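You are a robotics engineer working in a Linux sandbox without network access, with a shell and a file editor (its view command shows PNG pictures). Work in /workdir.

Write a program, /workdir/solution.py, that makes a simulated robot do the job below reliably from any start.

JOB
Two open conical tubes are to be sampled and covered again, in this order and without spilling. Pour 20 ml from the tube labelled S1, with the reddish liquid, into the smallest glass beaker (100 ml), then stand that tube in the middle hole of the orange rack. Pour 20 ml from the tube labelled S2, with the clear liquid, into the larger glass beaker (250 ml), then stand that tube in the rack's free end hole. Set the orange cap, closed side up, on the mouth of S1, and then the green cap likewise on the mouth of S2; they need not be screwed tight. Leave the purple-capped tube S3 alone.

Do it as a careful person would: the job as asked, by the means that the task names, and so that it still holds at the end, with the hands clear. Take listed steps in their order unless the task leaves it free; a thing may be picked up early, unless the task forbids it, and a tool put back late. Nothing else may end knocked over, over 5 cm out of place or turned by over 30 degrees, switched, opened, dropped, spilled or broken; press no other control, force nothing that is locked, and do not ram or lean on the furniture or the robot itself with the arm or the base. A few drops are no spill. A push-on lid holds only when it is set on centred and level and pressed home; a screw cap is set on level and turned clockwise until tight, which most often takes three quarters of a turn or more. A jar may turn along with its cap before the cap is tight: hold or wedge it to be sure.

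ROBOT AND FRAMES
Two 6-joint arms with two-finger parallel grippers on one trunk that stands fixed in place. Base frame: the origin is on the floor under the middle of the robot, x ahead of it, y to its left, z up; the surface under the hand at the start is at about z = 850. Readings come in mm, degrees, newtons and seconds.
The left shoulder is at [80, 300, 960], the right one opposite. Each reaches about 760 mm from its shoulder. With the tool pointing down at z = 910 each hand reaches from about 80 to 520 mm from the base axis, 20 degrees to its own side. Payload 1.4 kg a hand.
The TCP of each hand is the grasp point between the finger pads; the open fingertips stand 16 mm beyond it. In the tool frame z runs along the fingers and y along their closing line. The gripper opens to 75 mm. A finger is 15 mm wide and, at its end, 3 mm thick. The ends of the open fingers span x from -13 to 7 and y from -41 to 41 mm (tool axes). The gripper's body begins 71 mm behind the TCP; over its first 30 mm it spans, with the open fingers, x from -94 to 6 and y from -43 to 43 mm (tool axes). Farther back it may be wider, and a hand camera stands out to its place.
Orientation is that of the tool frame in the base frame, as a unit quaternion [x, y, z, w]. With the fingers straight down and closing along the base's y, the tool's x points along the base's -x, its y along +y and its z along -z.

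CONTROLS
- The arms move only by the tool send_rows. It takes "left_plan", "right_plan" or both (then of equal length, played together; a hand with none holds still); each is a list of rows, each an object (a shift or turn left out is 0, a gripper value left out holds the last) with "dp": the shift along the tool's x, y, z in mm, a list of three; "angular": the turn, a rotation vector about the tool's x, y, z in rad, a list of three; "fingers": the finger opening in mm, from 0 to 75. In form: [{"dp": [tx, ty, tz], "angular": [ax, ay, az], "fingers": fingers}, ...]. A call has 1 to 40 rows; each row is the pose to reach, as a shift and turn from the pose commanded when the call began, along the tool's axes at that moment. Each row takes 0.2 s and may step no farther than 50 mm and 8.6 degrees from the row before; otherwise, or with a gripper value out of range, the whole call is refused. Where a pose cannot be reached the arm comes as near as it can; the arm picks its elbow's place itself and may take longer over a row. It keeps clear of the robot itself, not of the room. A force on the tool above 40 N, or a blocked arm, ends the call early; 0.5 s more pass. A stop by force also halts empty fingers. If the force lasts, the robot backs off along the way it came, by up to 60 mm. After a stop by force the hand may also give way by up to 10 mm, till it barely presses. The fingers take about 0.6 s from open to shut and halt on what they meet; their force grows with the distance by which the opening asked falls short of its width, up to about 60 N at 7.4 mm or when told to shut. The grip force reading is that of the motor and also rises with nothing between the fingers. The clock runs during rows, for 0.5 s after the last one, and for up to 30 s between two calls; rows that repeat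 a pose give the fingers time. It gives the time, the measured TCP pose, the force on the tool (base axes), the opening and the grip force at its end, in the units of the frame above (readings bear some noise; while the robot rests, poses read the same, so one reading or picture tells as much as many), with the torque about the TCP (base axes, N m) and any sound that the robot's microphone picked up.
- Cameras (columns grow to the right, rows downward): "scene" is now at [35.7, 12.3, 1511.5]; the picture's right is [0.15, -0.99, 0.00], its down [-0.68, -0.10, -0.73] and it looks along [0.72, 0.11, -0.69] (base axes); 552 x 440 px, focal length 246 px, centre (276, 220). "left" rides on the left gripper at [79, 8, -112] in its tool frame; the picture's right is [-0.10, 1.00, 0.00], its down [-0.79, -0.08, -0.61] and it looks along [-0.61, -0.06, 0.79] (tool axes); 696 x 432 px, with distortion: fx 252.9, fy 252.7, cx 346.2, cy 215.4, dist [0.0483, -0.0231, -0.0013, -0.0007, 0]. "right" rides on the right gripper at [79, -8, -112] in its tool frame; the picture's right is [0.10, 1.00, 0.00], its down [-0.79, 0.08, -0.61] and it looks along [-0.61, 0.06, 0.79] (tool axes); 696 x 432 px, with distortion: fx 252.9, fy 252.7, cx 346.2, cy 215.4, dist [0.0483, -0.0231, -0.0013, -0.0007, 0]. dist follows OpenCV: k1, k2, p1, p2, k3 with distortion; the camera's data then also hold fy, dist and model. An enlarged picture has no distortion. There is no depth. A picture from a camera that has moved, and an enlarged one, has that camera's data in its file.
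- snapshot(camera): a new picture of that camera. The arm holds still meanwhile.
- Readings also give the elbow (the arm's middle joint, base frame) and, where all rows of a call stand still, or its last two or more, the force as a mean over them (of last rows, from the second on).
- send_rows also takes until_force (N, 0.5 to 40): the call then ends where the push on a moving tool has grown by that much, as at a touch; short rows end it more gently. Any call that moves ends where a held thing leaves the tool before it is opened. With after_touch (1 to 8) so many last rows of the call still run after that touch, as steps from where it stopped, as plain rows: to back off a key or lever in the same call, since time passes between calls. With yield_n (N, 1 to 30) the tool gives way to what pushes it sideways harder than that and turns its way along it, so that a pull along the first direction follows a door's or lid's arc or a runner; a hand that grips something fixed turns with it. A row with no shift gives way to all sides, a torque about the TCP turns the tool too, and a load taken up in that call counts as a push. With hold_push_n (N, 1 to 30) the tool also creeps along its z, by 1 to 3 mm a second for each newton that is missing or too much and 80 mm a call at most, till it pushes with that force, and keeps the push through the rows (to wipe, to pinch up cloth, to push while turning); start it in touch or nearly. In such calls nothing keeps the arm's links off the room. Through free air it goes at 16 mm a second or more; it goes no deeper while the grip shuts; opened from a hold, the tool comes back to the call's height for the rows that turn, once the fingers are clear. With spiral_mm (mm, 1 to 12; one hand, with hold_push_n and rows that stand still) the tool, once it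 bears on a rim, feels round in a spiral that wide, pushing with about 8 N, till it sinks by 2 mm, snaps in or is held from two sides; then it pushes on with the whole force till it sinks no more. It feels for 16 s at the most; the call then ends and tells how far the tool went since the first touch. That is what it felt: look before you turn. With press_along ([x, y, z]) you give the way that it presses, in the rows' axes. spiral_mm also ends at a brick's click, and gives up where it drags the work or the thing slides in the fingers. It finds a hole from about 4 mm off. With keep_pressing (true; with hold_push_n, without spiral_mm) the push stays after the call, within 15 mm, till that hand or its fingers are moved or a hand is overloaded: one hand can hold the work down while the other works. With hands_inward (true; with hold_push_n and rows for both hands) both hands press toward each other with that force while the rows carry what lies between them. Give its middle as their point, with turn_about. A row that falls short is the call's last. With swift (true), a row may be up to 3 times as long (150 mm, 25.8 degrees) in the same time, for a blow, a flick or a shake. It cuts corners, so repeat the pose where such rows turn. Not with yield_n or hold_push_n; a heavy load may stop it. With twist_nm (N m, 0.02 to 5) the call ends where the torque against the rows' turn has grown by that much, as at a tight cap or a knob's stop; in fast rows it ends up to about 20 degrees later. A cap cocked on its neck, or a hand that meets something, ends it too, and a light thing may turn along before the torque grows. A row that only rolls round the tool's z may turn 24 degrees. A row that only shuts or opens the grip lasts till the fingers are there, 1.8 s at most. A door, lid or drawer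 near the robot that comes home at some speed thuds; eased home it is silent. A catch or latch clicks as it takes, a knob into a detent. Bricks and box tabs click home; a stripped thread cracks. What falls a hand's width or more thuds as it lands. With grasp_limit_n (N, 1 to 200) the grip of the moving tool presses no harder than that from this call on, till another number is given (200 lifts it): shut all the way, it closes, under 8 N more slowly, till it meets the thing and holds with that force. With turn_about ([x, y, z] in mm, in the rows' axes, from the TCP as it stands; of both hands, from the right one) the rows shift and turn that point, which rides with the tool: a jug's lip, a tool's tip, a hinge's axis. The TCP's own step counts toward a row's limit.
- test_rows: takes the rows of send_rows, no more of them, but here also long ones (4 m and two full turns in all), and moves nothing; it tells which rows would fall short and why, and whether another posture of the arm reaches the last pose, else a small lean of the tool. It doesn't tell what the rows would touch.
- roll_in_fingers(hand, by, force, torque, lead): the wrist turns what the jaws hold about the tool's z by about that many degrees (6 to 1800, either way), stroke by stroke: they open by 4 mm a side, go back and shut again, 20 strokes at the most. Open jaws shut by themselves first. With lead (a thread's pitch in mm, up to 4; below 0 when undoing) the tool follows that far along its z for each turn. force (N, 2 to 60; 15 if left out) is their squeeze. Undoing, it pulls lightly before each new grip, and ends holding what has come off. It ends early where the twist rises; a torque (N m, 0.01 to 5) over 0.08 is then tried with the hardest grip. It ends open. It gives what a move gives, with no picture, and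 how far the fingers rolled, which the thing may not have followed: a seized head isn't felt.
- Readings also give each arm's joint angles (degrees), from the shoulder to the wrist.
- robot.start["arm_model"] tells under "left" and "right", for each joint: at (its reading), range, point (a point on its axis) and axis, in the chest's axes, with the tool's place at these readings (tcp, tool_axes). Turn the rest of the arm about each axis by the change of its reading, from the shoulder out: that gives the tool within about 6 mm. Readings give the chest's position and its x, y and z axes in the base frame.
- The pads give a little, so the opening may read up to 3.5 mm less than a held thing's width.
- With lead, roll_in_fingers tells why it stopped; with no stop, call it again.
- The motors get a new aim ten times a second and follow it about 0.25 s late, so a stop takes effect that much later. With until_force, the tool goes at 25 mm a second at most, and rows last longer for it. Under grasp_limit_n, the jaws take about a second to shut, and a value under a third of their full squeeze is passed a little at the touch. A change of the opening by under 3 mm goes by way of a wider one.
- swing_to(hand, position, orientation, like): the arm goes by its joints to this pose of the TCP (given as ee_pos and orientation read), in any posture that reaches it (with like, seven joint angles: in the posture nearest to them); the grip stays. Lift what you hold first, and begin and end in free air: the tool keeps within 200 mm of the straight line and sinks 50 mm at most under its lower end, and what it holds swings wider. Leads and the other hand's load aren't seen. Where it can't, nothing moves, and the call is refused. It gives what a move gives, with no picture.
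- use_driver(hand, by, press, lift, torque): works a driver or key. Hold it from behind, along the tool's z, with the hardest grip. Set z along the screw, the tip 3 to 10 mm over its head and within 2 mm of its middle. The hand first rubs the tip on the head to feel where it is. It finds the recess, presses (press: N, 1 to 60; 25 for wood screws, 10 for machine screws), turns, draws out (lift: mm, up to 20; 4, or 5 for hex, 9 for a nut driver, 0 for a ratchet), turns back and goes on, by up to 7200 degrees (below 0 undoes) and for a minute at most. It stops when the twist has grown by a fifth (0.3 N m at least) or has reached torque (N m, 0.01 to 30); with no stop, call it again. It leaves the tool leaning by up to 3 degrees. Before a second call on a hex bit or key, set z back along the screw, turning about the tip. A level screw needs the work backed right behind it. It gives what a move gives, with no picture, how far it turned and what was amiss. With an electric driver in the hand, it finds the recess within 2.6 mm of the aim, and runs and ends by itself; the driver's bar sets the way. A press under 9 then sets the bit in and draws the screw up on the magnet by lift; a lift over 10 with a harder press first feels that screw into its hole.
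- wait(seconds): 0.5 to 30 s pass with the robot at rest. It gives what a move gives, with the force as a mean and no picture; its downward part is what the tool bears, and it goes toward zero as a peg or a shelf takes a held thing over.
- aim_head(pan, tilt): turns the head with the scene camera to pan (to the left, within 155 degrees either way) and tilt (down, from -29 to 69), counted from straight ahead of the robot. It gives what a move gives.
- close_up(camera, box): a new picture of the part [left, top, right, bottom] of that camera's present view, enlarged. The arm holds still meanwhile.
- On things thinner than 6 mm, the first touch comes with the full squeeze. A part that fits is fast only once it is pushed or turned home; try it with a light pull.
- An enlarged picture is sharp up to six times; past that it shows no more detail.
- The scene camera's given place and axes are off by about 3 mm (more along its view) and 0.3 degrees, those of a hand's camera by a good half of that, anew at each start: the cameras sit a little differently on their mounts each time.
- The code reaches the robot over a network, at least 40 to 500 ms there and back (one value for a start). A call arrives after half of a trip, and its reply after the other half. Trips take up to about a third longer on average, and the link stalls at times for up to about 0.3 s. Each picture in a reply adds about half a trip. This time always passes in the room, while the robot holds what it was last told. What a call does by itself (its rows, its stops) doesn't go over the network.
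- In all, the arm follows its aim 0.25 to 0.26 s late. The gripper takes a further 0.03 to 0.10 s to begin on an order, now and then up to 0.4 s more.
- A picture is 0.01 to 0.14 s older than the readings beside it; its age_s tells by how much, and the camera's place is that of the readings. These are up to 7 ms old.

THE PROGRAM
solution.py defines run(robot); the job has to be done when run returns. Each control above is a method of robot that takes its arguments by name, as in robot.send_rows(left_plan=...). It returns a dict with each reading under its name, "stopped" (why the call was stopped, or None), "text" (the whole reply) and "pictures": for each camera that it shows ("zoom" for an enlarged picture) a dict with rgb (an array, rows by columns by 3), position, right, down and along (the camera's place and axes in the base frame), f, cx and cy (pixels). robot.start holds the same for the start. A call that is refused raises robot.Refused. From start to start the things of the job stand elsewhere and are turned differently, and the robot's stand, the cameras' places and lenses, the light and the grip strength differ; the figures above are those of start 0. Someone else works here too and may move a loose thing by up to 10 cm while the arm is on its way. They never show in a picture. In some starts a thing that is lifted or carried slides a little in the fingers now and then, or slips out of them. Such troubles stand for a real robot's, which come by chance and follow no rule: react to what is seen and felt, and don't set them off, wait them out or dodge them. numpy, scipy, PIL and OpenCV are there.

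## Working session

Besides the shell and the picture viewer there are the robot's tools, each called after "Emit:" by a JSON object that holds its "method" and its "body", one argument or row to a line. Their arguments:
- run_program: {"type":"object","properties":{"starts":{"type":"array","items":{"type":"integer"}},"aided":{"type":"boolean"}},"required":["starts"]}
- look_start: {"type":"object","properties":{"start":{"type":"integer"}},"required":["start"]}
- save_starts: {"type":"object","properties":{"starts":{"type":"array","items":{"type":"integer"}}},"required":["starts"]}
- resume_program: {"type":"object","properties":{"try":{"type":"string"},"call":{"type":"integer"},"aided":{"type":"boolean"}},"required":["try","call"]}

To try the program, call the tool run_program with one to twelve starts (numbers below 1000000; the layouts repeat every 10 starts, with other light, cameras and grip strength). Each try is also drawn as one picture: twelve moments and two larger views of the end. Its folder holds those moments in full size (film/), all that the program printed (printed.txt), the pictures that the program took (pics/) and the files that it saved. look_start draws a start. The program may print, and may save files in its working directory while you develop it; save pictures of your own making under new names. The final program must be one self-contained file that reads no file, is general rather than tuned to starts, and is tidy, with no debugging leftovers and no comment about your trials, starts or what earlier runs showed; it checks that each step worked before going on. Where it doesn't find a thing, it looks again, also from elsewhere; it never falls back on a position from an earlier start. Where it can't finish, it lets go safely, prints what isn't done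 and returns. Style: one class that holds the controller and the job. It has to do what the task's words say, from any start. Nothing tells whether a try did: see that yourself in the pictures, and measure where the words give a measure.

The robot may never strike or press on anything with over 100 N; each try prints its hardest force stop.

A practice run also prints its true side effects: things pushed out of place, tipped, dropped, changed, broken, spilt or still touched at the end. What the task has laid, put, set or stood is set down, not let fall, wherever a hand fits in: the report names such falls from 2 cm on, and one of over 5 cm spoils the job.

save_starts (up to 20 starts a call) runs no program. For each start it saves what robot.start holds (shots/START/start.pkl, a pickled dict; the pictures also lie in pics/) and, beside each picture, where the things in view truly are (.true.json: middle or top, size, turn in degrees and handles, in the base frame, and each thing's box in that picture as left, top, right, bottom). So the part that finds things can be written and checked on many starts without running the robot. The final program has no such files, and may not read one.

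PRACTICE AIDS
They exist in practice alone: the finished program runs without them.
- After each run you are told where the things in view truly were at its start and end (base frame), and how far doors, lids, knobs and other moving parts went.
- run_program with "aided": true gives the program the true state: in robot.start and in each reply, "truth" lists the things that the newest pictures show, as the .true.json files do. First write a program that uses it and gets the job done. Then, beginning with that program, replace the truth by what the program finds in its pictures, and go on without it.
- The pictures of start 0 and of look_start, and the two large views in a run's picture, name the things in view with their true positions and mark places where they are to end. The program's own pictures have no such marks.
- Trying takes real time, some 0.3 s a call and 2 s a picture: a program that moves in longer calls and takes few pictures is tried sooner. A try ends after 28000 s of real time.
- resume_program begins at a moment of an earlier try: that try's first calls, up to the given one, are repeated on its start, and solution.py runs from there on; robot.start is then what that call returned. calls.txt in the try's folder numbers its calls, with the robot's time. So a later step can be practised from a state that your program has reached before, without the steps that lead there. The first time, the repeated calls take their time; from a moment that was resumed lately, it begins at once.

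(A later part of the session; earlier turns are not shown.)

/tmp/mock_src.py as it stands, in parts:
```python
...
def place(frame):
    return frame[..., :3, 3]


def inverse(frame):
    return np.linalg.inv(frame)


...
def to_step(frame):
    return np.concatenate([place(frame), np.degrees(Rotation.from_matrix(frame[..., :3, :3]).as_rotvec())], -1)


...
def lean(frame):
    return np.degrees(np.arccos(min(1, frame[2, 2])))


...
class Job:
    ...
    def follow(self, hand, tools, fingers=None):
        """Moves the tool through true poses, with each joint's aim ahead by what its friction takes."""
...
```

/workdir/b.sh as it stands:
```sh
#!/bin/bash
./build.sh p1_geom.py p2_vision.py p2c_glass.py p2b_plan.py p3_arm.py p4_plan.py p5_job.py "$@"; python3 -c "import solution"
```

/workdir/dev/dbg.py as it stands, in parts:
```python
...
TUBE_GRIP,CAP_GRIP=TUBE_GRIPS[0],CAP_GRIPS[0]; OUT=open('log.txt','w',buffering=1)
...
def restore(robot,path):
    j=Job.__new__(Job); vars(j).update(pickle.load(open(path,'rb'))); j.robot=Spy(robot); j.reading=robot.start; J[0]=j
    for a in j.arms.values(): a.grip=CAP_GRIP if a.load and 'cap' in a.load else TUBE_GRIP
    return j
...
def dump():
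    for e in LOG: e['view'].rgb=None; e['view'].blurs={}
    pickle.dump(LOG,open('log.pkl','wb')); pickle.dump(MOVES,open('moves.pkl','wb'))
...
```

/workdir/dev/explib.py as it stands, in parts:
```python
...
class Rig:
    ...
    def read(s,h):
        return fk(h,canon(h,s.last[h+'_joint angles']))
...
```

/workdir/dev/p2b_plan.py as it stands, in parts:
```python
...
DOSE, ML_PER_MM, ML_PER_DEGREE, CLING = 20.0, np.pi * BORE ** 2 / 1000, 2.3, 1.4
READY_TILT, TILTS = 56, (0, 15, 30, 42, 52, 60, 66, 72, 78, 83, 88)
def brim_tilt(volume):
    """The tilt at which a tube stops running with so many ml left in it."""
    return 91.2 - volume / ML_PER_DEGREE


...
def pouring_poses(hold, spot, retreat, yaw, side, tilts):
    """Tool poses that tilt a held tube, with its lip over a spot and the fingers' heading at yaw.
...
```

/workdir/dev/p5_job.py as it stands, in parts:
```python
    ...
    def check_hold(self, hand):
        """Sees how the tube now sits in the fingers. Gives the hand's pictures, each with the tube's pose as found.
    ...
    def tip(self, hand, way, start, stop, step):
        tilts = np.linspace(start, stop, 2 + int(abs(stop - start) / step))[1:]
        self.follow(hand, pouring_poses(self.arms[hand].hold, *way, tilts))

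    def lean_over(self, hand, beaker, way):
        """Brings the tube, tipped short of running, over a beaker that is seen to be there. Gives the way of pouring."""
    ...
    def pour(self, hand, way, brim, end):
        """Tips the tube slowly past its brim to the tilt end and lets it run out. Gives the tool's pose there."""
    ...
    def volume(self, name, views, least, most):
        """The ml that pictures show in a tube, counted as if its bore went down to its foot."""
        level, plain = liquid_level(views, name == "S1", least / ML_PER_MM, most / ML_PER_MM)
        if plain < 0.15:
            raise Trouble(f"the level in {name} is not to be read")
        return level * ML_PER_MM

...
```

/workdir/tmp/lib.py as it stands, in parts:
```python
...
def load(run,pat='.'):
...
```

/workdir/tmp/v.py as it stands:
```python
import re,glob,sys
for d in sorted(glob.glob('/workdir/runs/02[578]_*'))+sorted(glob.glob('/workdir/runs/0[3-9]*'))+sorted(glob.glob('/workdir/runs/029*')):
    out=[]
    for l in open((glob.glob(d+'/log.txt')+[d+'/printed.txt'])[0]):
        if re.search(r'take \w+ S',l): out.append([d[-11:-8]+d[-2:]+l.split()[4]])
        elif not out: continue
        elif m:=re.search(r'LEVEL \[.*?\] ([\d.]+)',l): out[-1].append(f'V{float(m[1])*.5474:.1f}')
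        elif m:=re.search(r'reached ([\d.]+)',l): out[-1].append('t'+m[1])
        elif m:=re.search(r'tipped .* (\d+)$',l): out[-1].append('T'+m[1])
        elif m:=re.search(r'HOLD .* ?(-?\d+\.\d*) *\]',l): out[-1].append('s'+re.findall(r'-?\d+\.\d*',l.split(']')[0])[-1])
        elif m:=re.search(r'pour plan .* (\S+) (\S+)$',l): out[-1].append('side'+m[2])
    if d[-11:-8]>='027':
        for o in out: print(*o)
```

Emit:
{"method": "run_program", "body": {
  "starts": [46,61,62,63,64,65]
}}

```text
start 46: the program ran to its end; ended at 654 s after 396 calls; force stops 0; side effects: none; picture: runs/029_start46/film.png
truly, at the start (base frame, mm): sample tube middle [483.0, -123.0, 906.0], turned -26.0 degrees; beaker middle [631.0, -116.0, 886.0], turned -65.0 degrees; tube rack hole 3 top [430.0, 50.0, 854.0], turned -90.0 degrees; sample tube middle [530.0, 113.0, 906.0], turned 170.0 degrees; beaker middle [658.0, 185.0, 898.0], turned 34.0 degrees; tube rack hole 1 top [430.0, 134.0, 854.0], turned -90.0 degrees; tube cap middle [460.0, 230.0, 856.0], turned -90.0 degrees; tube cap middle [480.0, 300.0, 856.0], turned -90.0 degrees; tube rack middle [430.0, 50.0, 877.0], turned -90.0 degrees; sample tube middle [430.0, -34.0, 910.0], turned -90.0 degrees; tube cap middle [430.0, -34.0, 964.0], turned -90.0 degrees; tip drawer middle [575.0, 550.0, 716.0], slid to 0.0 (shut 0.0, open 380.0); sponge middle [750.0, -190.0, 866.0]; lab cleaner bottle trigger middle [743.0, -295.0, 1030.0], turned to -0.0 degrees (shut 0.0, open 20.0); lab cleaner bottle middle [770.0, -310.0, 962.0], turned -30.0 degrees; pipette stand middle [740.0, 550.0, 959.0], turned -90.0 degrees
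truly, at the end (base frame, mm): sample tube middle [436.0, 53.0, 910.0], turned -4.0 degrees; beaker middle [631.0, -116.0, 886.0], turned -65.0 degrees; tube rack hole 3 top [436.0, 51.0, 854.0], turned -91.0 degrees; sample tube middle [439.0, 135.0, 910.0], turned -163.0 degrees; beaker middle [658.0, 185.0, 898.0], turned 34.0 degrees; tube rack hole 1 top [438.0, 135.0, 854.0], turned -91.0 degrees; tube cap middle [436.0, 53.0, 968.0], turned -60.0 degrees; tube cap middle [439.0, 135.0, 968.0], turned -113.0 degrees; tube cap middle [435.0, -33.0, 964.0], turned -91.0 degrees; sample tube middle [435.0, -33.0, 910.0], turned -91.0 degrees; tube rack middle [436.0, 51.0, 877.0], turned -91.0 degrees; lab cleaner bottle trigger middle [743.0, -295.0, 1030.0], turned to -0.0 degrees (shut 0.0, open 20.0); pipette plunger middle [740.0, 550.0, 1096.0], slid to -0.0 (shut 0.0, open 14.0); hand pipette middle [740.0, 550.0, 985.0], turned -90.0 degrees; lab cleaner bottle middle [770.0, -310.0, 962.0], turned -30.0 degrees
truly, parts that move: tip drawer slides from 0 (shut) to 380 (open) mm: 0 at the start, 0 to 0 on the way, 0 at the end; lab cleaner bottle trigger turns from 0 (shut) to 20 (open) degrees: -0 at the start, -0 to -0 on the way, -0 at the end; dial turns from 0 (shut) to 355 (open) degrees: 0 at the start, 0 to 0 on the way, 0 at the end; pipette plunger slides from 0 (shut) to 14 (open) mm: -0 at the start, -0 to -0 on the way, -0 at the end; heater switch turns from 0 (shut) to 24 (open) degrees: -0 at the start, -0 to -0 on the way, -0 at the end; vortex switch turns from 0 (shut) to 24 (open) degrees: -0 at the start, -0 to -0 on the way, -0 at the end; vortex speed dial turns from 0 (shut) to 120 (open) degrees: 0 at the start, 0 to 0 on the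 way, 0 at the end; tube drawer slides from 0 (shut) to 380 (open) mm: 0 at the start, 0 to 0 on the way, 0 at the end
19.8 ml of S1 are in the small beaker.
22.1 ml of S2 are in the large beaker.
Both tubes are sampled, in the rack and covered.

start 61: the program ran to its end; ended at 578 s after 344 calls; force stops 0; side effects: none; picture: runs/029_start61/film.png
truly, at the start (base frame, mm): sample tube middle [504.0, -146.0, 906.0], turned -13.0 degrees; beaker middle [588.0, -86.0, 886.0], turned -41.0 degrees; tube rack hole 3 top [430.0, 0.0, 854.0], turned -90.0 degrees; sample tube middle [623.0, 158.0, 906.0], turned 54.0 degrees; beaker middle [555.0, 37.0, 898.0], turned 23.0 degrees; tube rack hole 1 top [430.0, 84.0, 854.0], turned -90.0 degrees; tube cap middle [460.0, 180.0, 856.0], turned -90.0 degrees; tube cap middle [480.0, 250.0, 856.0], turned -90.0 degrees; sample tube middle [430.0, -84.0, 910.0], turned -90.0 degrees; tube cap middle [430.0, -84.0, 964.0], turned -90.0 degrees; tube rack middle [430.0, 0.0, 877.0], turned -90.0 degrees; tip drawer middle [575.0, 500.0, 716.0], slid to 0.0 (shut 0.0, open 380.0); sponge middle [750.0, -240.0, 866.0]; lab cleaner bottle trigger middle [743.0, -345.0, 1030.0], turned to -0.0 degrees (shut 0.0, open 20.0); lab cleaner bottle middle [770.0, -360.0, 962.0], turned -30.0 degrees; pipette stand middle [740.0, 500.0, 959.0], turned -90.0 degrees
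truly, at the end (base frame, mm): sample tube middle [434.0, 0.0, 910.0], turned -61.0 degrees; beaker middle [588.0, -86.0, 886.0], turned -41.0 degrees; tube rack hole 3 top [434.0, 0.0, 854.0], turned -91.0 degrees; sample tube middle [437.0, 83.0, 910.0], turned 46.0 degrees; beaker middle [555.0, 37.0, 898.0], turned 23.0 degrees; tube rack hole 1 top [436.0, 84.0, 854.0], turned -91.0 degrees; tube cap middle [434.0, 0.0, 968.0], turned -58.0 degrees; tube cap middle [437.0, 83.0, 968.0], turned -113.0 degrees; tube cap middle [433.0, -84.0, 964.0], turned -91.0 degrees; sample tube middle [433.0, -84.0, 910.0], turned -91.0 degrees; lab cleaner bottle trigger middle [743.0, -345.0, 1030.0], turned to -0.0 degrees (shut 0.0, open 20.0); tube rack middle [434.0, 0.0, 877.0], turned -91.0 degrees; pipette plunger middle [740.0, 500.0, 1096.0], slid to -0.0 (shut 0.0, open 14.0); hand pipette middle [740.0, 500.0, 985.0], turned -90.0 degrees; lab cleaner bottle middle [770.0, -360.0, 962.0], turned -30.0 degrees; tip drawer middle [575.0, 500.0, 716.0], slid to 0.0 (shut 0.0, open 380.0)
truly, parts that move: tip drawer slides from 0 (shut) to 380 (open) mm: 0 at the start, 0 to 0 on the way, 0 at the end; lab cleaner bottle trigger turns from 0 (shut) to 20 (open) degrees: -0 at the start, -0 to -0 on the way, -0 at the end; dial turns from 0 (shut) to 355 (open) degrees: 0 at the start, 0 to 0 on the way, 0 at the end; pipette plunger slides from 0 (shut) to 14 (open) mm: -0 at the start, -0 to -0 on the way, -0 at the end; vortex switch turns from 0 (shut) to 24 (open) degrees: -0 at the start, -0 to -0 on the way, -0 at the end; vortex speed dial turns from 0 (shut) to 120 (open) degrees: 0 at the start, 0 to 0 on the way, 0 at the end; heater switch turns from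 0 (shut) to 24 (open) degrees: -0 at the start, -0 to -0 on the way, -0 at the end; tube drawer slides from 0 (shut) to 380 (open) mm: 0 at the start, 0 to 0 on the way, 0 at the end
20.3 ml of S1 are in the small beaker.
19.4 ml of S2 are in the large beaker.
Both tubes are sampled, in the rack and covered.

start 62: the program ran to its end; ended at 536 s after 354 calls; force stops 0; side effects: none; picture: runs/029_start62/film.png
truly, at the start (base frame, mm): sample tube middle [599.0, -274.0, 906.0], turned -150.0 degrees; beaker middle [618.0, -115.0, 886.0], turned 157.0 degrees; sample tube middle [463.0, 99.0, 906.0], turned 27.0 degrees; beaker middle [489.0, 10.0, 898.0], turned -69.0 degrees; tube rack hole 1 top [380.0, 34.0, 854.0], turned -90.0 degrees; tube cap middle [410.0, 130.0, 856.0], turned -90.0 degrees; tube cap middle [430.0, 200.0, 856.0], turned -90.0 degrees; sample tube middle [380.0, -134.0, 910.0], turned -90.0 degrees; tube cap middle [380.0, -134.0, 964.0], turned -90.0 degrees; tube rack middle [380.0, -50.0, 877.0], turned -90.0 degrees; tip drawer middle [525.0, 450.0, 716.0], slid to 0.0 (shut 0.0, open 380.0); sponge middle [700.0, -290.0, 866.0]; pipette stand middle [690.0, 450.0, 959.0], turned -90.0 degrees; lab cleaner bottle trigger middle [693.0, -395.0, 1030.0], turned to -0.0 degrees (shut 0.0, open 20.0); hand pipette middle [690.0, 450.0, 985.0], turned -90.0 degrees; dial middle [730.0, -180.0, 898.0], turned to 0.0 degrees (shut 0.0, open 355.0)
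truly, at the end (base frame, mm): sample tube middle [384.0, -50.0, 910.0], turned -129.0 degrees; beaker middle [618.0, -115.0, 886.0], turned 157.0 degrees; tube rack hole 3 top [385.0, -51.0, 854.0], turned -91.0 degrees; sample tube middle [385.0, 32.0, 911.0], turned 37.0 degrees; beaker middle [489.0, 10.0, 898.0], turned -69.0 degrees; tube rack hole 1 top [387.0, 33.0, 854.0], turned -91.0 degrees; tube cap middle [384.0, -50.0, 968.0], turned -70.0 degrees; tube cap middle [386.0, 33.0, 969.0], turned -114.0 degrees; tube cap middle [383.0, -135.0, 964.0], turned -91.0 degrees; sample tube middle [383.0, -135.0, 910.0], turned -91.0 degrees; tube rack middle [385.0, -51.0, 877.0], turned -91.0 degrees; lab cleaner bottle trigger middle [693.0, -395.0, 1030.0], turned to -0.0 degrees (shut 0.0, open 20.0); pipette plunger middle [690.0, 450.0, 1096.0], slid to -0.0 (shut 0.0, open 14.0); hand pipette middle [690.0, 450.0, 985.0], turned -90.0 degrees; pipette stand middle [690.0, 450.0, 959.0], turned -90.0 degrees; tip drawer middle [525.0, 450.0, 716.0], slid to 0.0 (shut 0.0, open 380.0)
truly, parts that move: tip drawer slides from 0 (shut) to 380 (open) mm: 0 at the start, 0 to 0 on the way, 0 at the end; lab cleaner bottle trigger turns from 0 (shut) to 20 (open) degrees: -0 at the start, -0 to -0 on the way, -0 at the end; dial turns from 0 (shut) to 355 (open) degrees: 0 at the start, 0 to 0 on the way, 0 at the end; pipette plunger slides from 0 (shut) to 14 (open) mm: -0 at the start, -0 to -0 on the way, -0 at the end; balance switch turns from 0 (shut) to 24 (open) degrees: -0 at the start, -0 to -0 on the way, -0 at the end; heater switch turns from 0 (shut) to 24 (open) degrees: -0 at the start, -0 to -0 on the way, -0 at the end; heater dial turns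 from 0 (shut) to 140 (open) degrees: 0 at the start, 0 to 0 on the way, 0 at the end
20.3 ml of S1 are in the small beaker.
19.5 ml of S2 are in the large beaker.
Both tubes are sampled, in the rack and covered.

start 63: the program ran to its end; ended at 676 s after 399 calls; force stops 0; side effects: none; picture: runs/029_start63/film.png
truly, at the start (base frame, mm): sample tube middle [509.0, -277.0, 906.0], turned 148.0 degrees; beaker middle [666.0, -135.0, 886.0], turned 155.0 degrees; tube rack hole 3 top [430.0, -50.0, 854.0], turned -90.0 degrees; sample tube middle [594.0, 124.0, 906.0], turned 96.0 degrees; beaker middle [563.0, 28.0, 898.0], turned 140.0 degrees; tube rack hole 1 top [430.0, 34.0, 854.0], turned -90.0 degrees; tube cap middle [460.0, 130.0, 856.0], turned -90.0 degrees; tube cap middle [480.0, 200.0, 856.0], turned -90.0 degrees; sample tube middle [430.0, -134.0, 910.0], turned -90.0 degrees; tube cap middle [430.0, -134.0, 964.0], turned -90.0 degrees; tube rack middle [430.0, -50.0, 877.0], turned -90.0 degrees; tip drawer middle [575.0, 450.0, 716.0], slid to 0.0 (shut 0.0, open 380.0); pipette stand middle [740.0, 450.0, 959.0], turned -90.0 degrees; hand pipette middle [740.0, 450.0, 985.0], turned -90.0 degrees; tube drawer middle [571.0, 450.0, 539.0], slid to 0.0 (shut 0.0, open 380.0); sponge middle [750.0, -290.0, 866.0]
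truly, at the end (base frame, mm): sample tube middle [432.0, -49.0, 910.0], turned 171.0 degrees; beaker middle [666.0, -135.0, 886.0], turned 155.0 degrees; tube rack hole 3 top [433.0, -50.0, 854.0], turned -91.0 degrees; sample tube middle [435.0, 35.0, 910.0], turned 109.0 degrees; beaker middle [563.0, 28.0, 898.0], turned 140.0 degrees; tube rack hole 1 top [434.0, 34.0, 854.0], turned -91.0 degrees; tube cap middle [432.0, -49.0, 968.0], turned -71.0 degrees; tube cap middle [435.0, 35.0, 968.0], turned -113.0 degrees; tube cap middle [431.0, -134.0, 964.0], turned -91.0 degrees; sample tube middle [431.0, -134.0, 910.0], turned -91.0 degrees; tube rack middle [433.0, -50.0, 877.0], turned -91.0 degrees; pipette plunger middle [740.0, 450.0, 1096.0], slid to -0.0 (shut 0.0, open 14.0); hand pipette middle [740.0, 450.0, 985.0], turned -90.0 degrees; lab cleaner bottle trigger middle [743.0, -395.0, 1030.0], turned to -0.0 degrees (shut 0.0, open 20.0); tip drawer middle [575.0, 450.0, 716.0], slid to 0.0 (shut 0.0, open 380.0); pipette stand middle [740.0, 450.0, 959.0], turned -90.0 degrees
truly, parts that move: tip drawer slides from 0 (shut) to 380 (open) mm: 0 at the start, 0 to 0 on the way, 0 at the end; tube drawer slides from 0 (shut) to 380 (open) mm: 0 at the start, 0 to 0 on the way, 0 at the end; lab cleaner bottle trigger turns from 0 (shut) to 20 (open) degrees: -0 at the start, -0 to -0 on the way, -0 at the end; pipette plunger slides from 0 (shut) to 14 (open) mm: -0 at the start, -0 to -0 on the way, -0 at the end; dial turns from 0 (shut) to 355 (open) degrees: 0 at the start, 0 to 0 on the way, 0 at the end; heater switch turns from 0 (shut) to 24 (open) degrees: -0 at the start, -0 to -0 on the way, -0 at the end; heater dial turns from 0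 (shut) to 140 (open) degrees: 0 at the start, 0 to 0 on the way, 0 at the end; vortex speed dial turns from 0 (shut) to 120 (open) degrees: 0 at the start, 0 to 0 on the way, 0 at the end
20.3 ml of S1 are in the small beaker.
21.7 ml of S2 are in the large beaker.
Both tubes are sampled, in the rack and covered.

start 64: the program ran to its end; ended at 862 s after 473 calls; force stops 0; side effects: none; picture: runs/029_start64/film.png
truly, at the start (base frame, mm): sample tube middle [563.0, -251.0, 906.0], turned -30.0 degrees; beaker middle [461.0, -235.0, 886.0], turned 64.0 degrees; tube rack hole 3 top [380.0, -50.0, 854.0], turned -90.0 degrees; sample tube middle [496.0, 83.0, 906.0], turned -119.0 degrees; beaker middle [542.0, -28.0, 898.0], turned -7.0 degrees; tube rack hole 1 top [380.0, 34.0, 854.0], turned -90.0 degrees; tube cap middle [410.0, 130.0, 856.0], turned -90.0 degrees; tube cap middle [430.0, 200.0, 856.0], turned -90.0 degrees; sample tube middle [380.0, -134.0, 910.0], turned -90.0 degrees; tube cap middle [380.0, -134.0, 964.0], turned -90.0 degrees; tube rack middle [380.0, -50.0, 877.0], turned -90.0 degrees; tip drawer middle [525.0, 450.0, 716.0], slid to 0.0 (shut 0.0, open 380.0); pipette stand middle [690.0, 450.0, 959.0], turned -90.0 degrees; hand pipette middle [690.0, 450.0, 985.0], turned -90.0 degrees; sponge middle [700.0, -290.0, 866.0]; tube drawer middle [521.0, 450.0, 539.0], slid to 0.0 (shut 0.0, open 380.0)
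truly, at the end (base frame, mm): sample tube middle [383.0, -50.0, 910.0], turned -13.0 degrees; beaker middle [461.0, -235.0, 886.0], turned 64.0 degrees; tube rack hole 3 top [384.0, -52.0, 854.0], turned -91.0 degrees; sample tube middle [383.0, 32.0, 910.0], turned -144.0 degrees; beaker middle [542.0, -28.0, 898.0], turned -7.0 degrees; tube rack hole 1 top [385.0, 32.0, 854.0], turned -91.0 degrees; tube cap middle [383.0, -50.0, 968.0], turned -75.0 degrees; tube cap middle [383.0, 32.0, 968.0], turned -121.0 degrees; tube cap middle [382.0, -136.0, 964.0], turned -91.0 degrees; sample tube middle [382.0, -136.0, 910.0], turned -91.0 degrees; lab cleaner bottle trigger middle [693.0, -395.0, 1030.0], turned to -0.0 degrees (shut 0.0, open 20.0); tube rack middle [384.0, -52.0, 877.0], turned -91.0 degrees; pipette plunger middle [690.0, 450.0, 1096.0], slid to -0.0 (shut 0.0, open 14.0); hand pipette middle [690.0, 450.0, 985.0], turned -90.0 degrees; pipette stand middle [690.0, 450.0, 959.0], turned -90.0 degrees; sponge middle [700.0, -290.0, 866.0]
truly, parts that move: tip drawer slides from 0 (shut) to 380 (open) mm: 0 at the start, 0 to 0 on the way, 0 at the end; tube drawer slides from 0 (shut) to 380 (open) mm: 0 at the start, 0 to 0 on the way, 0 at the end; lab cleaner bottle trigger turns from 0 (shut) to 20 (open) degrees: -0 at the start, -0 to -0 on the way, -0 at the end; dial turns from 0 (shut) to 355 (open) degrees: 0 at the start, 0 to 0 on the way, 0 at the end; pipette plunger slides from 0 (shut) to 14 (open) mm: -0 at the start, -0 to -0 on the way, -0 at the end; vortex speed dial turns from 0 (shut) to 120 (open) degrees: 0 at the start, 0 to 0 on the way, 0 at the end; heater switch turns from 0 (shut) to 24 (open) degrees: -0 at the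 start, -0 to -0 on the way, -0 at the end
20.3 ml of S1 are in the small beaker.
TROUBLE the tube keeps sliding in the fingers
20.4 ml of S2 are in the large beaker.
Both tubes are sampled, in the rack and covered.

start 65: the program ran to its end; ended at 607 s after 339 calls; force stops 0; side effects: none; picture: runs/029_start65/film.png
truly, at the start (base frame, mm): sample tube middle [488.0, -225.0, 906.0], turned 49.0 degrees; beaker middle [651.0, -93.0, 886.0], turned 39.0 degrees; tube rack hole 3 top [430.0, 50.0, 854.0], turned -90.0 degrees; sample tube middle [642.0, 151.0, 906.0], turned -173.0 degrees; beaker middle [546.0, 86.0, 898.0], turned 39.0 degrees; tube rack hole 1 top [430.0, 134.0, 854.0], turned -90.0 degrees; tube cap middle [460.0, 230.0, 856.0], turned -90.0 degrees; tube cap middle [480.0, 300.0, 856.0], turned -90.0 degrees; tube rack middle [430.0, 50.0, 877.0], turned -90.0 degrees; sample tube middle [430.0, -34.0, 910.0], turned -90.0 degrees; tube cap middle [430.0, -34.0, 964.0], turned -90.0 degrees; tip drawer middle [575.0, 550.0, 716.0], slid to 0.0 (shut 0.0, open 380.0); pipette stand middle [740.0, 550.0, 959.0], turned -90.0 degrees; hand pipette middle [740.0, 550.0, 985.0], turned -90.0 degrees
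truly, at the end (base frame, mm): sample tube middle [435.0, 48.0, 910.0], turned 46.0 degrees; beaker middle [651.0, -93.0, 886.0], turned 39.0 degrees; tube rack hole 3 top [434.0, 48.0, 854.0], turned -91.0 degrees; sample tube middle [435.0, 133.0, 910.0], turned 179.0 degrees; beaker middle [563.0, 27.0, 898.0], turned 39.0 degrees; tube rack hole 1 top [437.0, 132.0, 854.0], turned -91.0 degrees; tube cap middle [435.0, 48.0, 968.0], turned -56.0 degrees; tube cap middle [435.0, 133.0, 968.0], turned -114.0 degrees; tube cap middle [432.0, -36.0, 964.0], turned -92.0 degrees; sample tube middle [432.0, -36.0, 910.0], turned -92.0 degrees; tube rack middle [434.0, 48.0, 877.0], turned -91.0 degrees; lab cleaner bottle trigger middle [743.0, -295.0, 1030.0], turned to -0.0 degrees (shut 0.0, open 20.0); pipette plunger middle [740.0, 550.0, 1096.0], slid to -0.0 (shut 0.0, open 14.0); hand pipette middle [740.0, 550.0, 985.0], turned -90.0 degrees; lab cleaner bottle middle [770.0, -310.0, 962.0], turned -30.0 degrees
truly, parts that move: tip drawer slides from 0 (shut) to 380 (open) mm: 0 at the start, 0 to 0 on the way, 0 at the end; lab cleaner bottle trigger turns from 0 (shut) to 20 (open) degrees: -0 at the start, -0 to -0 on the way, -0 at the end; pipette plunger slides from 0 (shut) to 14 (open) mm: -0 at the start, -0 to -0 on the way, -0 at the end; dial turns from 0 (shut) to 355 (open) degrees: 0 at the start, 0 to 0 on the way, 0 at the end; heater dial turns from 0 (shut) to 140 (open) degrees: 0 at the start, 0 to 0 on the way, 0 at the end; vortex speed dial turns from 0 (shut) to 120 (open) degrees: 0 at the start, 0 to 0 on the way, 0 at the end; vortex switch turns from 0 (shut) to 24 (open) degrees: -0 at the start, -0 to -0 on the way, -0 at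 the end; heater switch turns from 0 (shut) to 24 (open) degrees: -0 at the start, -0 to -0 on the way, -0 at the end
20.0 ml of S1 are in the small beaker.
18.6 ml of S2 are in the large beaker.
Both tubes are sampled, in the rack and covered.
```

```bash
cd /workdir && cp -r dev old/dev_029; python3 tmp/v.py | grep ^029; grep -n -E "beaker|plan|take|POUR" runs/029_start65/log.txt | cut -c1-100 | sed -n 1,30p; echo; grep -E "HOLD|plan|TROUBLE|take|LOWER|CAP" runs/029_start64/log.txt | cut -c1-90; for s in 46 61 62 63 65; do grep -E -o "LOWER \w+|CAP \w+" runs/029_start$s/log.txt | tr '\n' ' '; grep -c miss runs/029_start$s/log.txt; done
```

```text
02946S1 V36.3 s-2.9 side-48 t80.0 s-3.8 V23.0 t82.5 s-4.8 V22.3 t83.1 s-9. V22.1 side-48 t83.6 s-9.8 V16.5
02946S2 V41.3 s-1.4 side-48 t77.6 s-1.4 V32.9 t82.4 s-7.6 V23.3 side48 t82.9 s-7.5 V19.2
02961S1 V36.1 s-0.1 side48 t80.1 s-0.6 V27.2 t84.3 s-0.6 V15.9
02961S2 V41.1 s0.1 side-56 t77.9 s-0.1 V32.6 t82.5 s-0.4 V21.7
02962S1 V36.5 s-0.3 side-48 t80.1 s-0.4 V27.3 t84.7 s-2. V16.1
02962S2 V41.3 s-0.2 side56 t78.1 s-3.6 V29.9 t81.7 s-5.8 V21.8
02963S1 V36.3 s-0.6 side-48 t80.0 s-3.8 V25.0 t83.7 s-4.6 V16.0
02963S2 V41.0 s-0.9 side-56 t77.9 s-2.9 V29.7 t81.5 s-6.8 V23.2 side-48 t81.8 s-6.9 V23.2 t82.5 s-6.4 V19.3
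02964S1 V36.6 s-0.5 side-48 t80.1 s-1.2 V23.5 t83.0 s-1.3 V16.4
02964S2 V41.1 s0.5 side-48 t78.2 s0.3 V30.0 t81.7 s-4. V25.7 side48 t81.9 s-11. V24.5 side48
02964S2 s-1.6 side48 t81.7 s-0.8 V24.7 t82.2 s-1. V20.7
02965S1 V36.0 s0.2 side-56 t80.1 s-0.2 V23.5 t83.2 s-0.4 V16.0
02965S2 V41.5 s-1.1 side-48 t77.9 s-1.2 V30.7 t81.4 s-1.1 V22.9
3:64 pick plan S1 [ 486.3 -227.3  850. ] 22 right 70
6:97 57 take right S1 True 26.6 58.9
9:109 pour plan 15 [648.7 -94.7 958.5] 19 -56
10:137 POUR 80.5 reached 80.1
13:171 POUR 83.3 reached 83.2
20:244 pick plan S2 [639.9 149.6 850. ] 22 left 70
23:273 148 take left S2 True 27.2 58.3
26:287 pour plan 14 [561.6  25.5 983.5] -29 -48
27:315 POUR 78.2 reached 77.9
30:351 POUR 81.9 reached 81.4
37:433 pick plan orange cap [458.1 228.8 850. ] 18 left 64
41:464 247 take left orange cap True 34.0 15.0
48:523 pick plan green cap [478.  298.9 850. ] 22 left 64
52:550 303 take left green cap True 34.5 14.2

68 pick plan S1 [ 554.  -254.7  850. ] 20 right 70
102 57 take right S1 True 27.2 51.9
112 59 HOLD 0.82 [-1.6  0.3  1.1 -0.5] swing 0.80
115 pour plan 15 [ 453.3 -238.3  958.5] 9 -48
153 78 HOLD 0.82 [-1.2  0.5  1.1 -1.2] swing 0.79
186 91 HOLD 0.83 [-1.5  0.6  4.1 -1.3] swing 0.81
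228 LOWER True 1.5 [0.2, -0.6, 1.5]
262 pick plan S2 [489.1  77.8 850. ] 22 left 70
290 155 take left S2 True 27.8 52.2
299 157 HOLD 0.75 [-2.5 -0.   0.2  0.5] swing 0.84
303 pour plan 14 [534.1 -32.6 983.5] -35 -48
342 176 HOLD 0.75 [-3.4 -0.2  0.2  0.3] swing 0.81
377 189 HOLD 0.75 [ 0.2 -0.5 -0.3 -4. ] swing 0.82
381 pour plan 9 [534.  -32.4 995.5] -43 48
420 208 HOLD 0.80 [  7.5  -0.5  10.9 -11. ] swing 0.78
423 pour plan 8 [534.  -32.4 983.5] -43 48
452 TROUBLE the tube keeps sliding in the fingers
454 pick plan S2 [496.8  75.1 850. ] 22 left 70
483 245 take left S2 True 26.5 52.6
492 247 HOLD 0.74 [-0.5 -0.2 -2.2 -1.6] swing 0.79
496 pour plan 14 [534.1 -32.5 983.5] -35 48
535 266 HOLD 0.76 [-1.9 -0.5  1.4 -0.8] swing 0.83
569 279 HOLD 0.77 [-1.9 -0.5  1.4 -1. ] swing 0.81
613 LOWER True 0.4 [0.3, 0.7, 2.5]
646 pick plan orange cap [404. 125. 850.] 19 left 64
678 348 take left orange cap True 34.3 10.0
718 CAP True
752 pick plan green cap [423.9 194.4 850. ] 22 left 64
781 415 take left green cap True 34.1 12.4
828 CAP True
LOWER True LOWER True CAP True CAP True 11
LOWER True LOWER True CAP True CAP True 12
LOWER True LOWER True CAP True CAP True 12
LOWER True LOWER True CAP True CAP True 11
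LOWER True LOWER True CAP True CAP True 10
```

View /workdir/runs/029_start65/film.png

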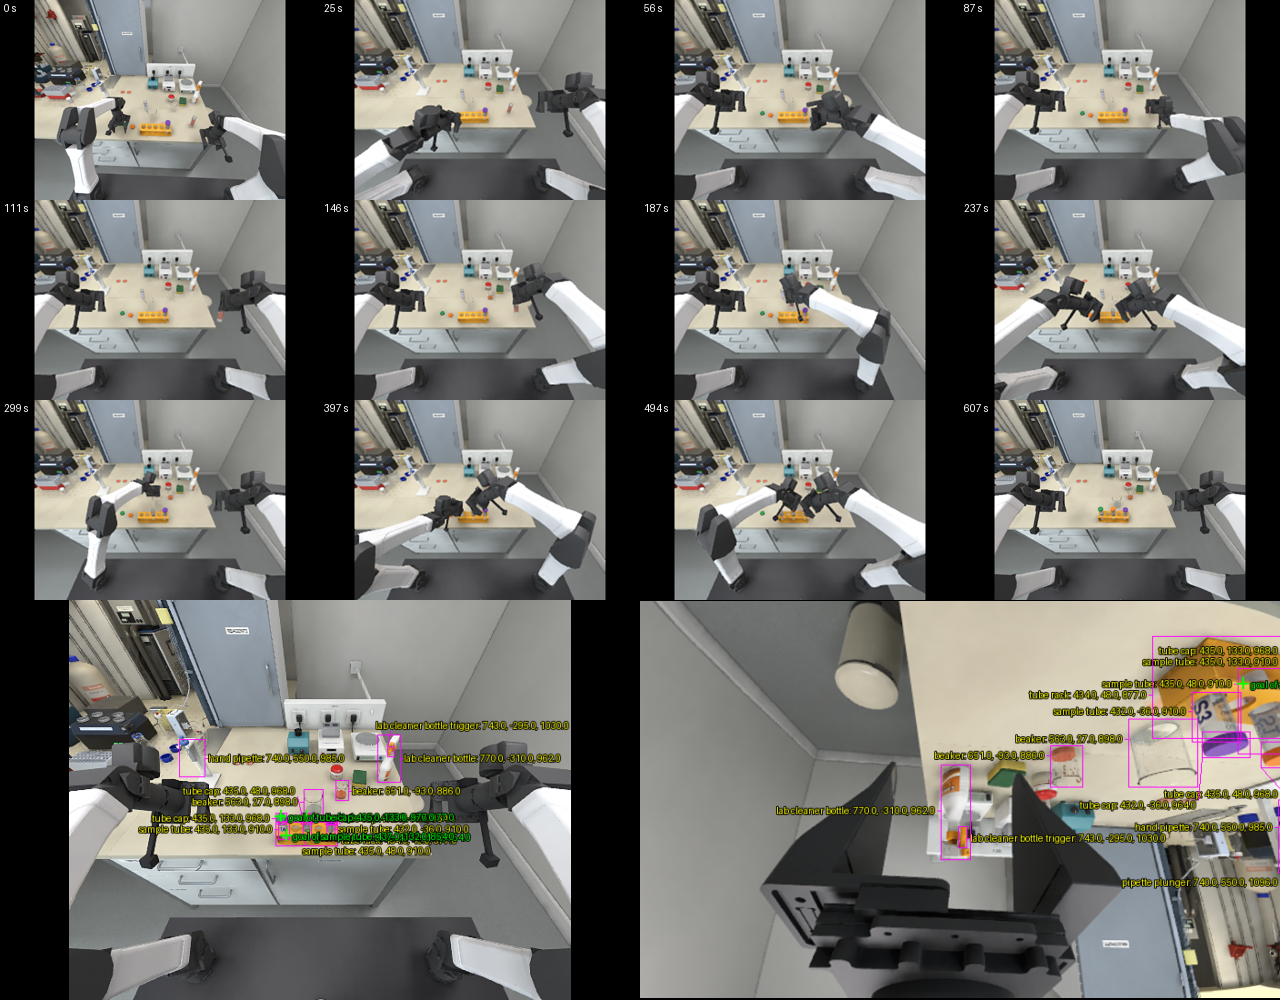

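```bash
cd /workdir && python3 - <<'EOF'
exec(open('/workdir/tmp/lib.py').read())
L=pickle.load(open('/workdir/runs/029_start65/log.pkl','rb')); last=None
for e in L:
    if 'large beaker' in e['loose']:
        p=place(e['loose']['large beaker'])[:2]
        if last is None or np.linalg.norm(p-last)>3: print(e['call'],e['time'],e['tag'],p); last=p
EOF
cat > dev/e13.py <<'EOF'
def run(robot):
    j=restore(robot,'/workdir/runs/029_start65/job_148.pkl'); h='left'; a=j.arms[h]; n='S2'; b='large beaker'
    try:
        v=j.volume(n,j.seen[n],30,55); j.check_hold(h); way=j.lean_over(h,b,None); brim=brim_tilt(v)
        T=j.pour(h,way,brim,brim+8/ML_PER_DEGREE); v=j.volume(n,j.check_hold(h),11,v+1); bias=lean(T@a.hold)-brim_tilt(v); print(f'{v:.1f} bias {bias:.2f}')
        for d,rows in ((2,0),(2.5,0),(3,0),(3.5,0),(2.5,0),(3,0),(2.5,3),(2,0),(2.5,0),(3,0),(4,0)):
            if v<14: break
            way=j.lean_over(h,b,way); brim=brim_tilt(v)+bias
            j.tip(h,way,READY_TILT,brim-3,2)
            up=np.linspace(brim-3,brim+d,2+int((d+3)/.4))[1:]
            j.follow(h,pouring_poses(a.hold,*way,[*up,*[brim+d]*(1+rows),*np.arange(brim+d-2,brim-9,-2)]))
            j.tip(h,way,brim-9,0,4)
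            w=j.volume(n,j.check_hold(h),11,v+1); print(f'd {d} rows {rows}: {v-w:.1f} -> {w:.1f} swing {to_step(inverse(TUBE_GRIP.hold)@a.hold)[4]:.1f}'); v=w
    finally: dump()
EOF
./b.sh dbg.py e13.py; rm -f log.txt
```

```text
44 64.4 with_load/pick_up/survey/hunt/spot [543.98  84.31]
139 254.2 with_load/pick_up/close_in/spot [561.4   25.71]
```

Emit:
{"method": "resume_program", "body": {
  "try": "029_start65",
  "call": 148
}}

```text
start 65: the program ran to its end; ended at 654 s after 145 calls; force stops 0; side effects: sample is still touched; picture: runs/030_start65/film.png
truly, at the start (base frame, mm): sample tube middle [488.0, -225.0, 906.0], turned 49.0 degrees; beaker middle [651.0, -93.0, 886.0], turned 39.0 degrees; tube rack hole 3 top [430.0, 50.0, 854.0], turned -90.0 degrees; sample tube middle [642.0, 151.0, 906.0], turned -173.0 degrees; beaker middle [546.0, 86.0, 898.0], turned 39.0 degrees; tube rack hole 1 top [430.0, 134.0, 854.0], turned -90.0 degrees; tube cap middle [460.0, 230.0, 856.0], turned -90.0 degrees; tube cap middle [480.0, 300.0, 856.0], turned -90.0 degrees; tube rack middle [430.0, 50.0, 877.0], turned -90.0 degrees; sample tube middle [430.0, -34.0, 910.0], turned -90.0 degrees; tube cap middle [430.0, -34.0, 964.0], turned -90.0 degrees; tip drawer middle [575.0, 550.0, 716.0], slid to 0.0 (shut 0.0, open 380.0); pipette stand middle [740.0, 550.0, 959.0], turned -90.0 degrees; hand pipette middle [740.0, 550.0, 985.0], turned -90.0 degrees
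truly, at the end (base frame, mm): sample tube middle [431.0, 49.0, 910.0], turned 57.0 degrees; beaker middle [651.0, -93.0, 886.0], turned 39.0 degrees; tube rack hole 3 top [430.0, 50.0, 854.0], turned -90.0 degrees; sample tube middle [401.0, 291.0, 1057.0], turned -176.0 degrees; beaker middle [563.0, 27.0, 898.0], turned 39.0 degrees; tube rack hole 1 top [431.0, 134.0, 854.0], turned -90.0 degrees; tube cap middle [460.0, 230.0, 856.0], turned -90.0 degrees; tube cap middle [480.0, 300.0, 856.0], turned -90.0 degrees; tube rack middle [430.0, 50.0, 877.0], turned -90.0 degrees; tube cap middle [430.0, -34.0, 964.0], turned -90.0 degrees; sample tube middle [430.0, -34.0, 910.0], turned -90.0 degrees; lab cleaner bottle trigger middle [743.0, -295.0, 1030.0], turned to -0.0 degrees (shut 0.0, open 20.0); pipette plunger middle [740.0, 550.0, 1096.0], slid to -0.0 (shut 0.0, open 14.0); hand pipette middle [740.0, 550.0, 985.0], turned -90.0 degrees; lab cleaner bottle middle [770.0, -310.0, 962.0], turned -30.0 degrees
truly, parts that move: tip drawer slides from 0 (shut) to 380 (open) mm: 0 at the start, 0 to 0 on the way, 0 at the end; lab cleaner bottle trigger turns from 0 (shut) to 20 (open) degrees: -0 at the start, -0 to -0 on the way, -0 at the end; dial turns from 0 (shut) to 355 (open) degrees: 0 at the start, 0 to 0 on the way, 0 at the end; heater dial turns from 0 (shut) to 140 (open) degrees: 0 at the start, 0 to 0 on the way, 0 at the end; vortex speed dial turns from 0 (shut) to 120 (open) degrees: 0 at the start, 0 to 0 on the way, 0 at the end; vortex switch turns from 0 (shut) to 24 (open) degrees: -0 at the start, -0 to -0 on the way, -0 at the end; heater switch turns from 0 (shut) to 24 (open) degrees: -0 at the start, -0 to -0 on the way,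 -0 at the end; pipette plunger slides from 0 (shut) to 14 (open) mm: -0 at the start, -0 to -0 on the way, -0 at the end
34.8 bias 0.39
d 2 rows 0: 1.8 -> 33.0 swing -1.3
d 2.5 rows 0: 3.1 -> 29.9 swing -1.3
d 3 rows 0: 3.1 -> 26.8 swing -1.4
d 3.5 rows 0: 4.5 -> 22.2 swing -1.3
d 2.5 rows 0: 1.3 -> 21.0 swing -1.2
d 3 rows 0: 2.3 -> 18.7 swing -1.4
d 2.5 rows 3: 2.1 -> 16.5 swing -1.3
d 2 rows 0: 0.5 -> 16.0 swing -1.4
d 2.5 rows 0: 1.2 -> 14.8 swing -1.3
d 3 rows 0: 2.7 -> 12.1 swing -1.5
```

```bash
cd /workdir && cat b.sh && wc -l dev/p*.py
```

```text
#!/bin/bash
./build.sh p1_geom.py p2_vision.py p2c_glass.py p2b_plan.py p3_arm.py p4_plan.py p5_job.py "$@"; python3 -c "import solution"
  151 dev/p1_geom.py
  186 dev/p2_vision.py
  114 dev/p2b_plan.py
  193 dev/p2c_glass.py
  273 dev/p3_arm.py
   80 dev/p4_plan.py
  398 dev/p5_job.py
 1395 total
```

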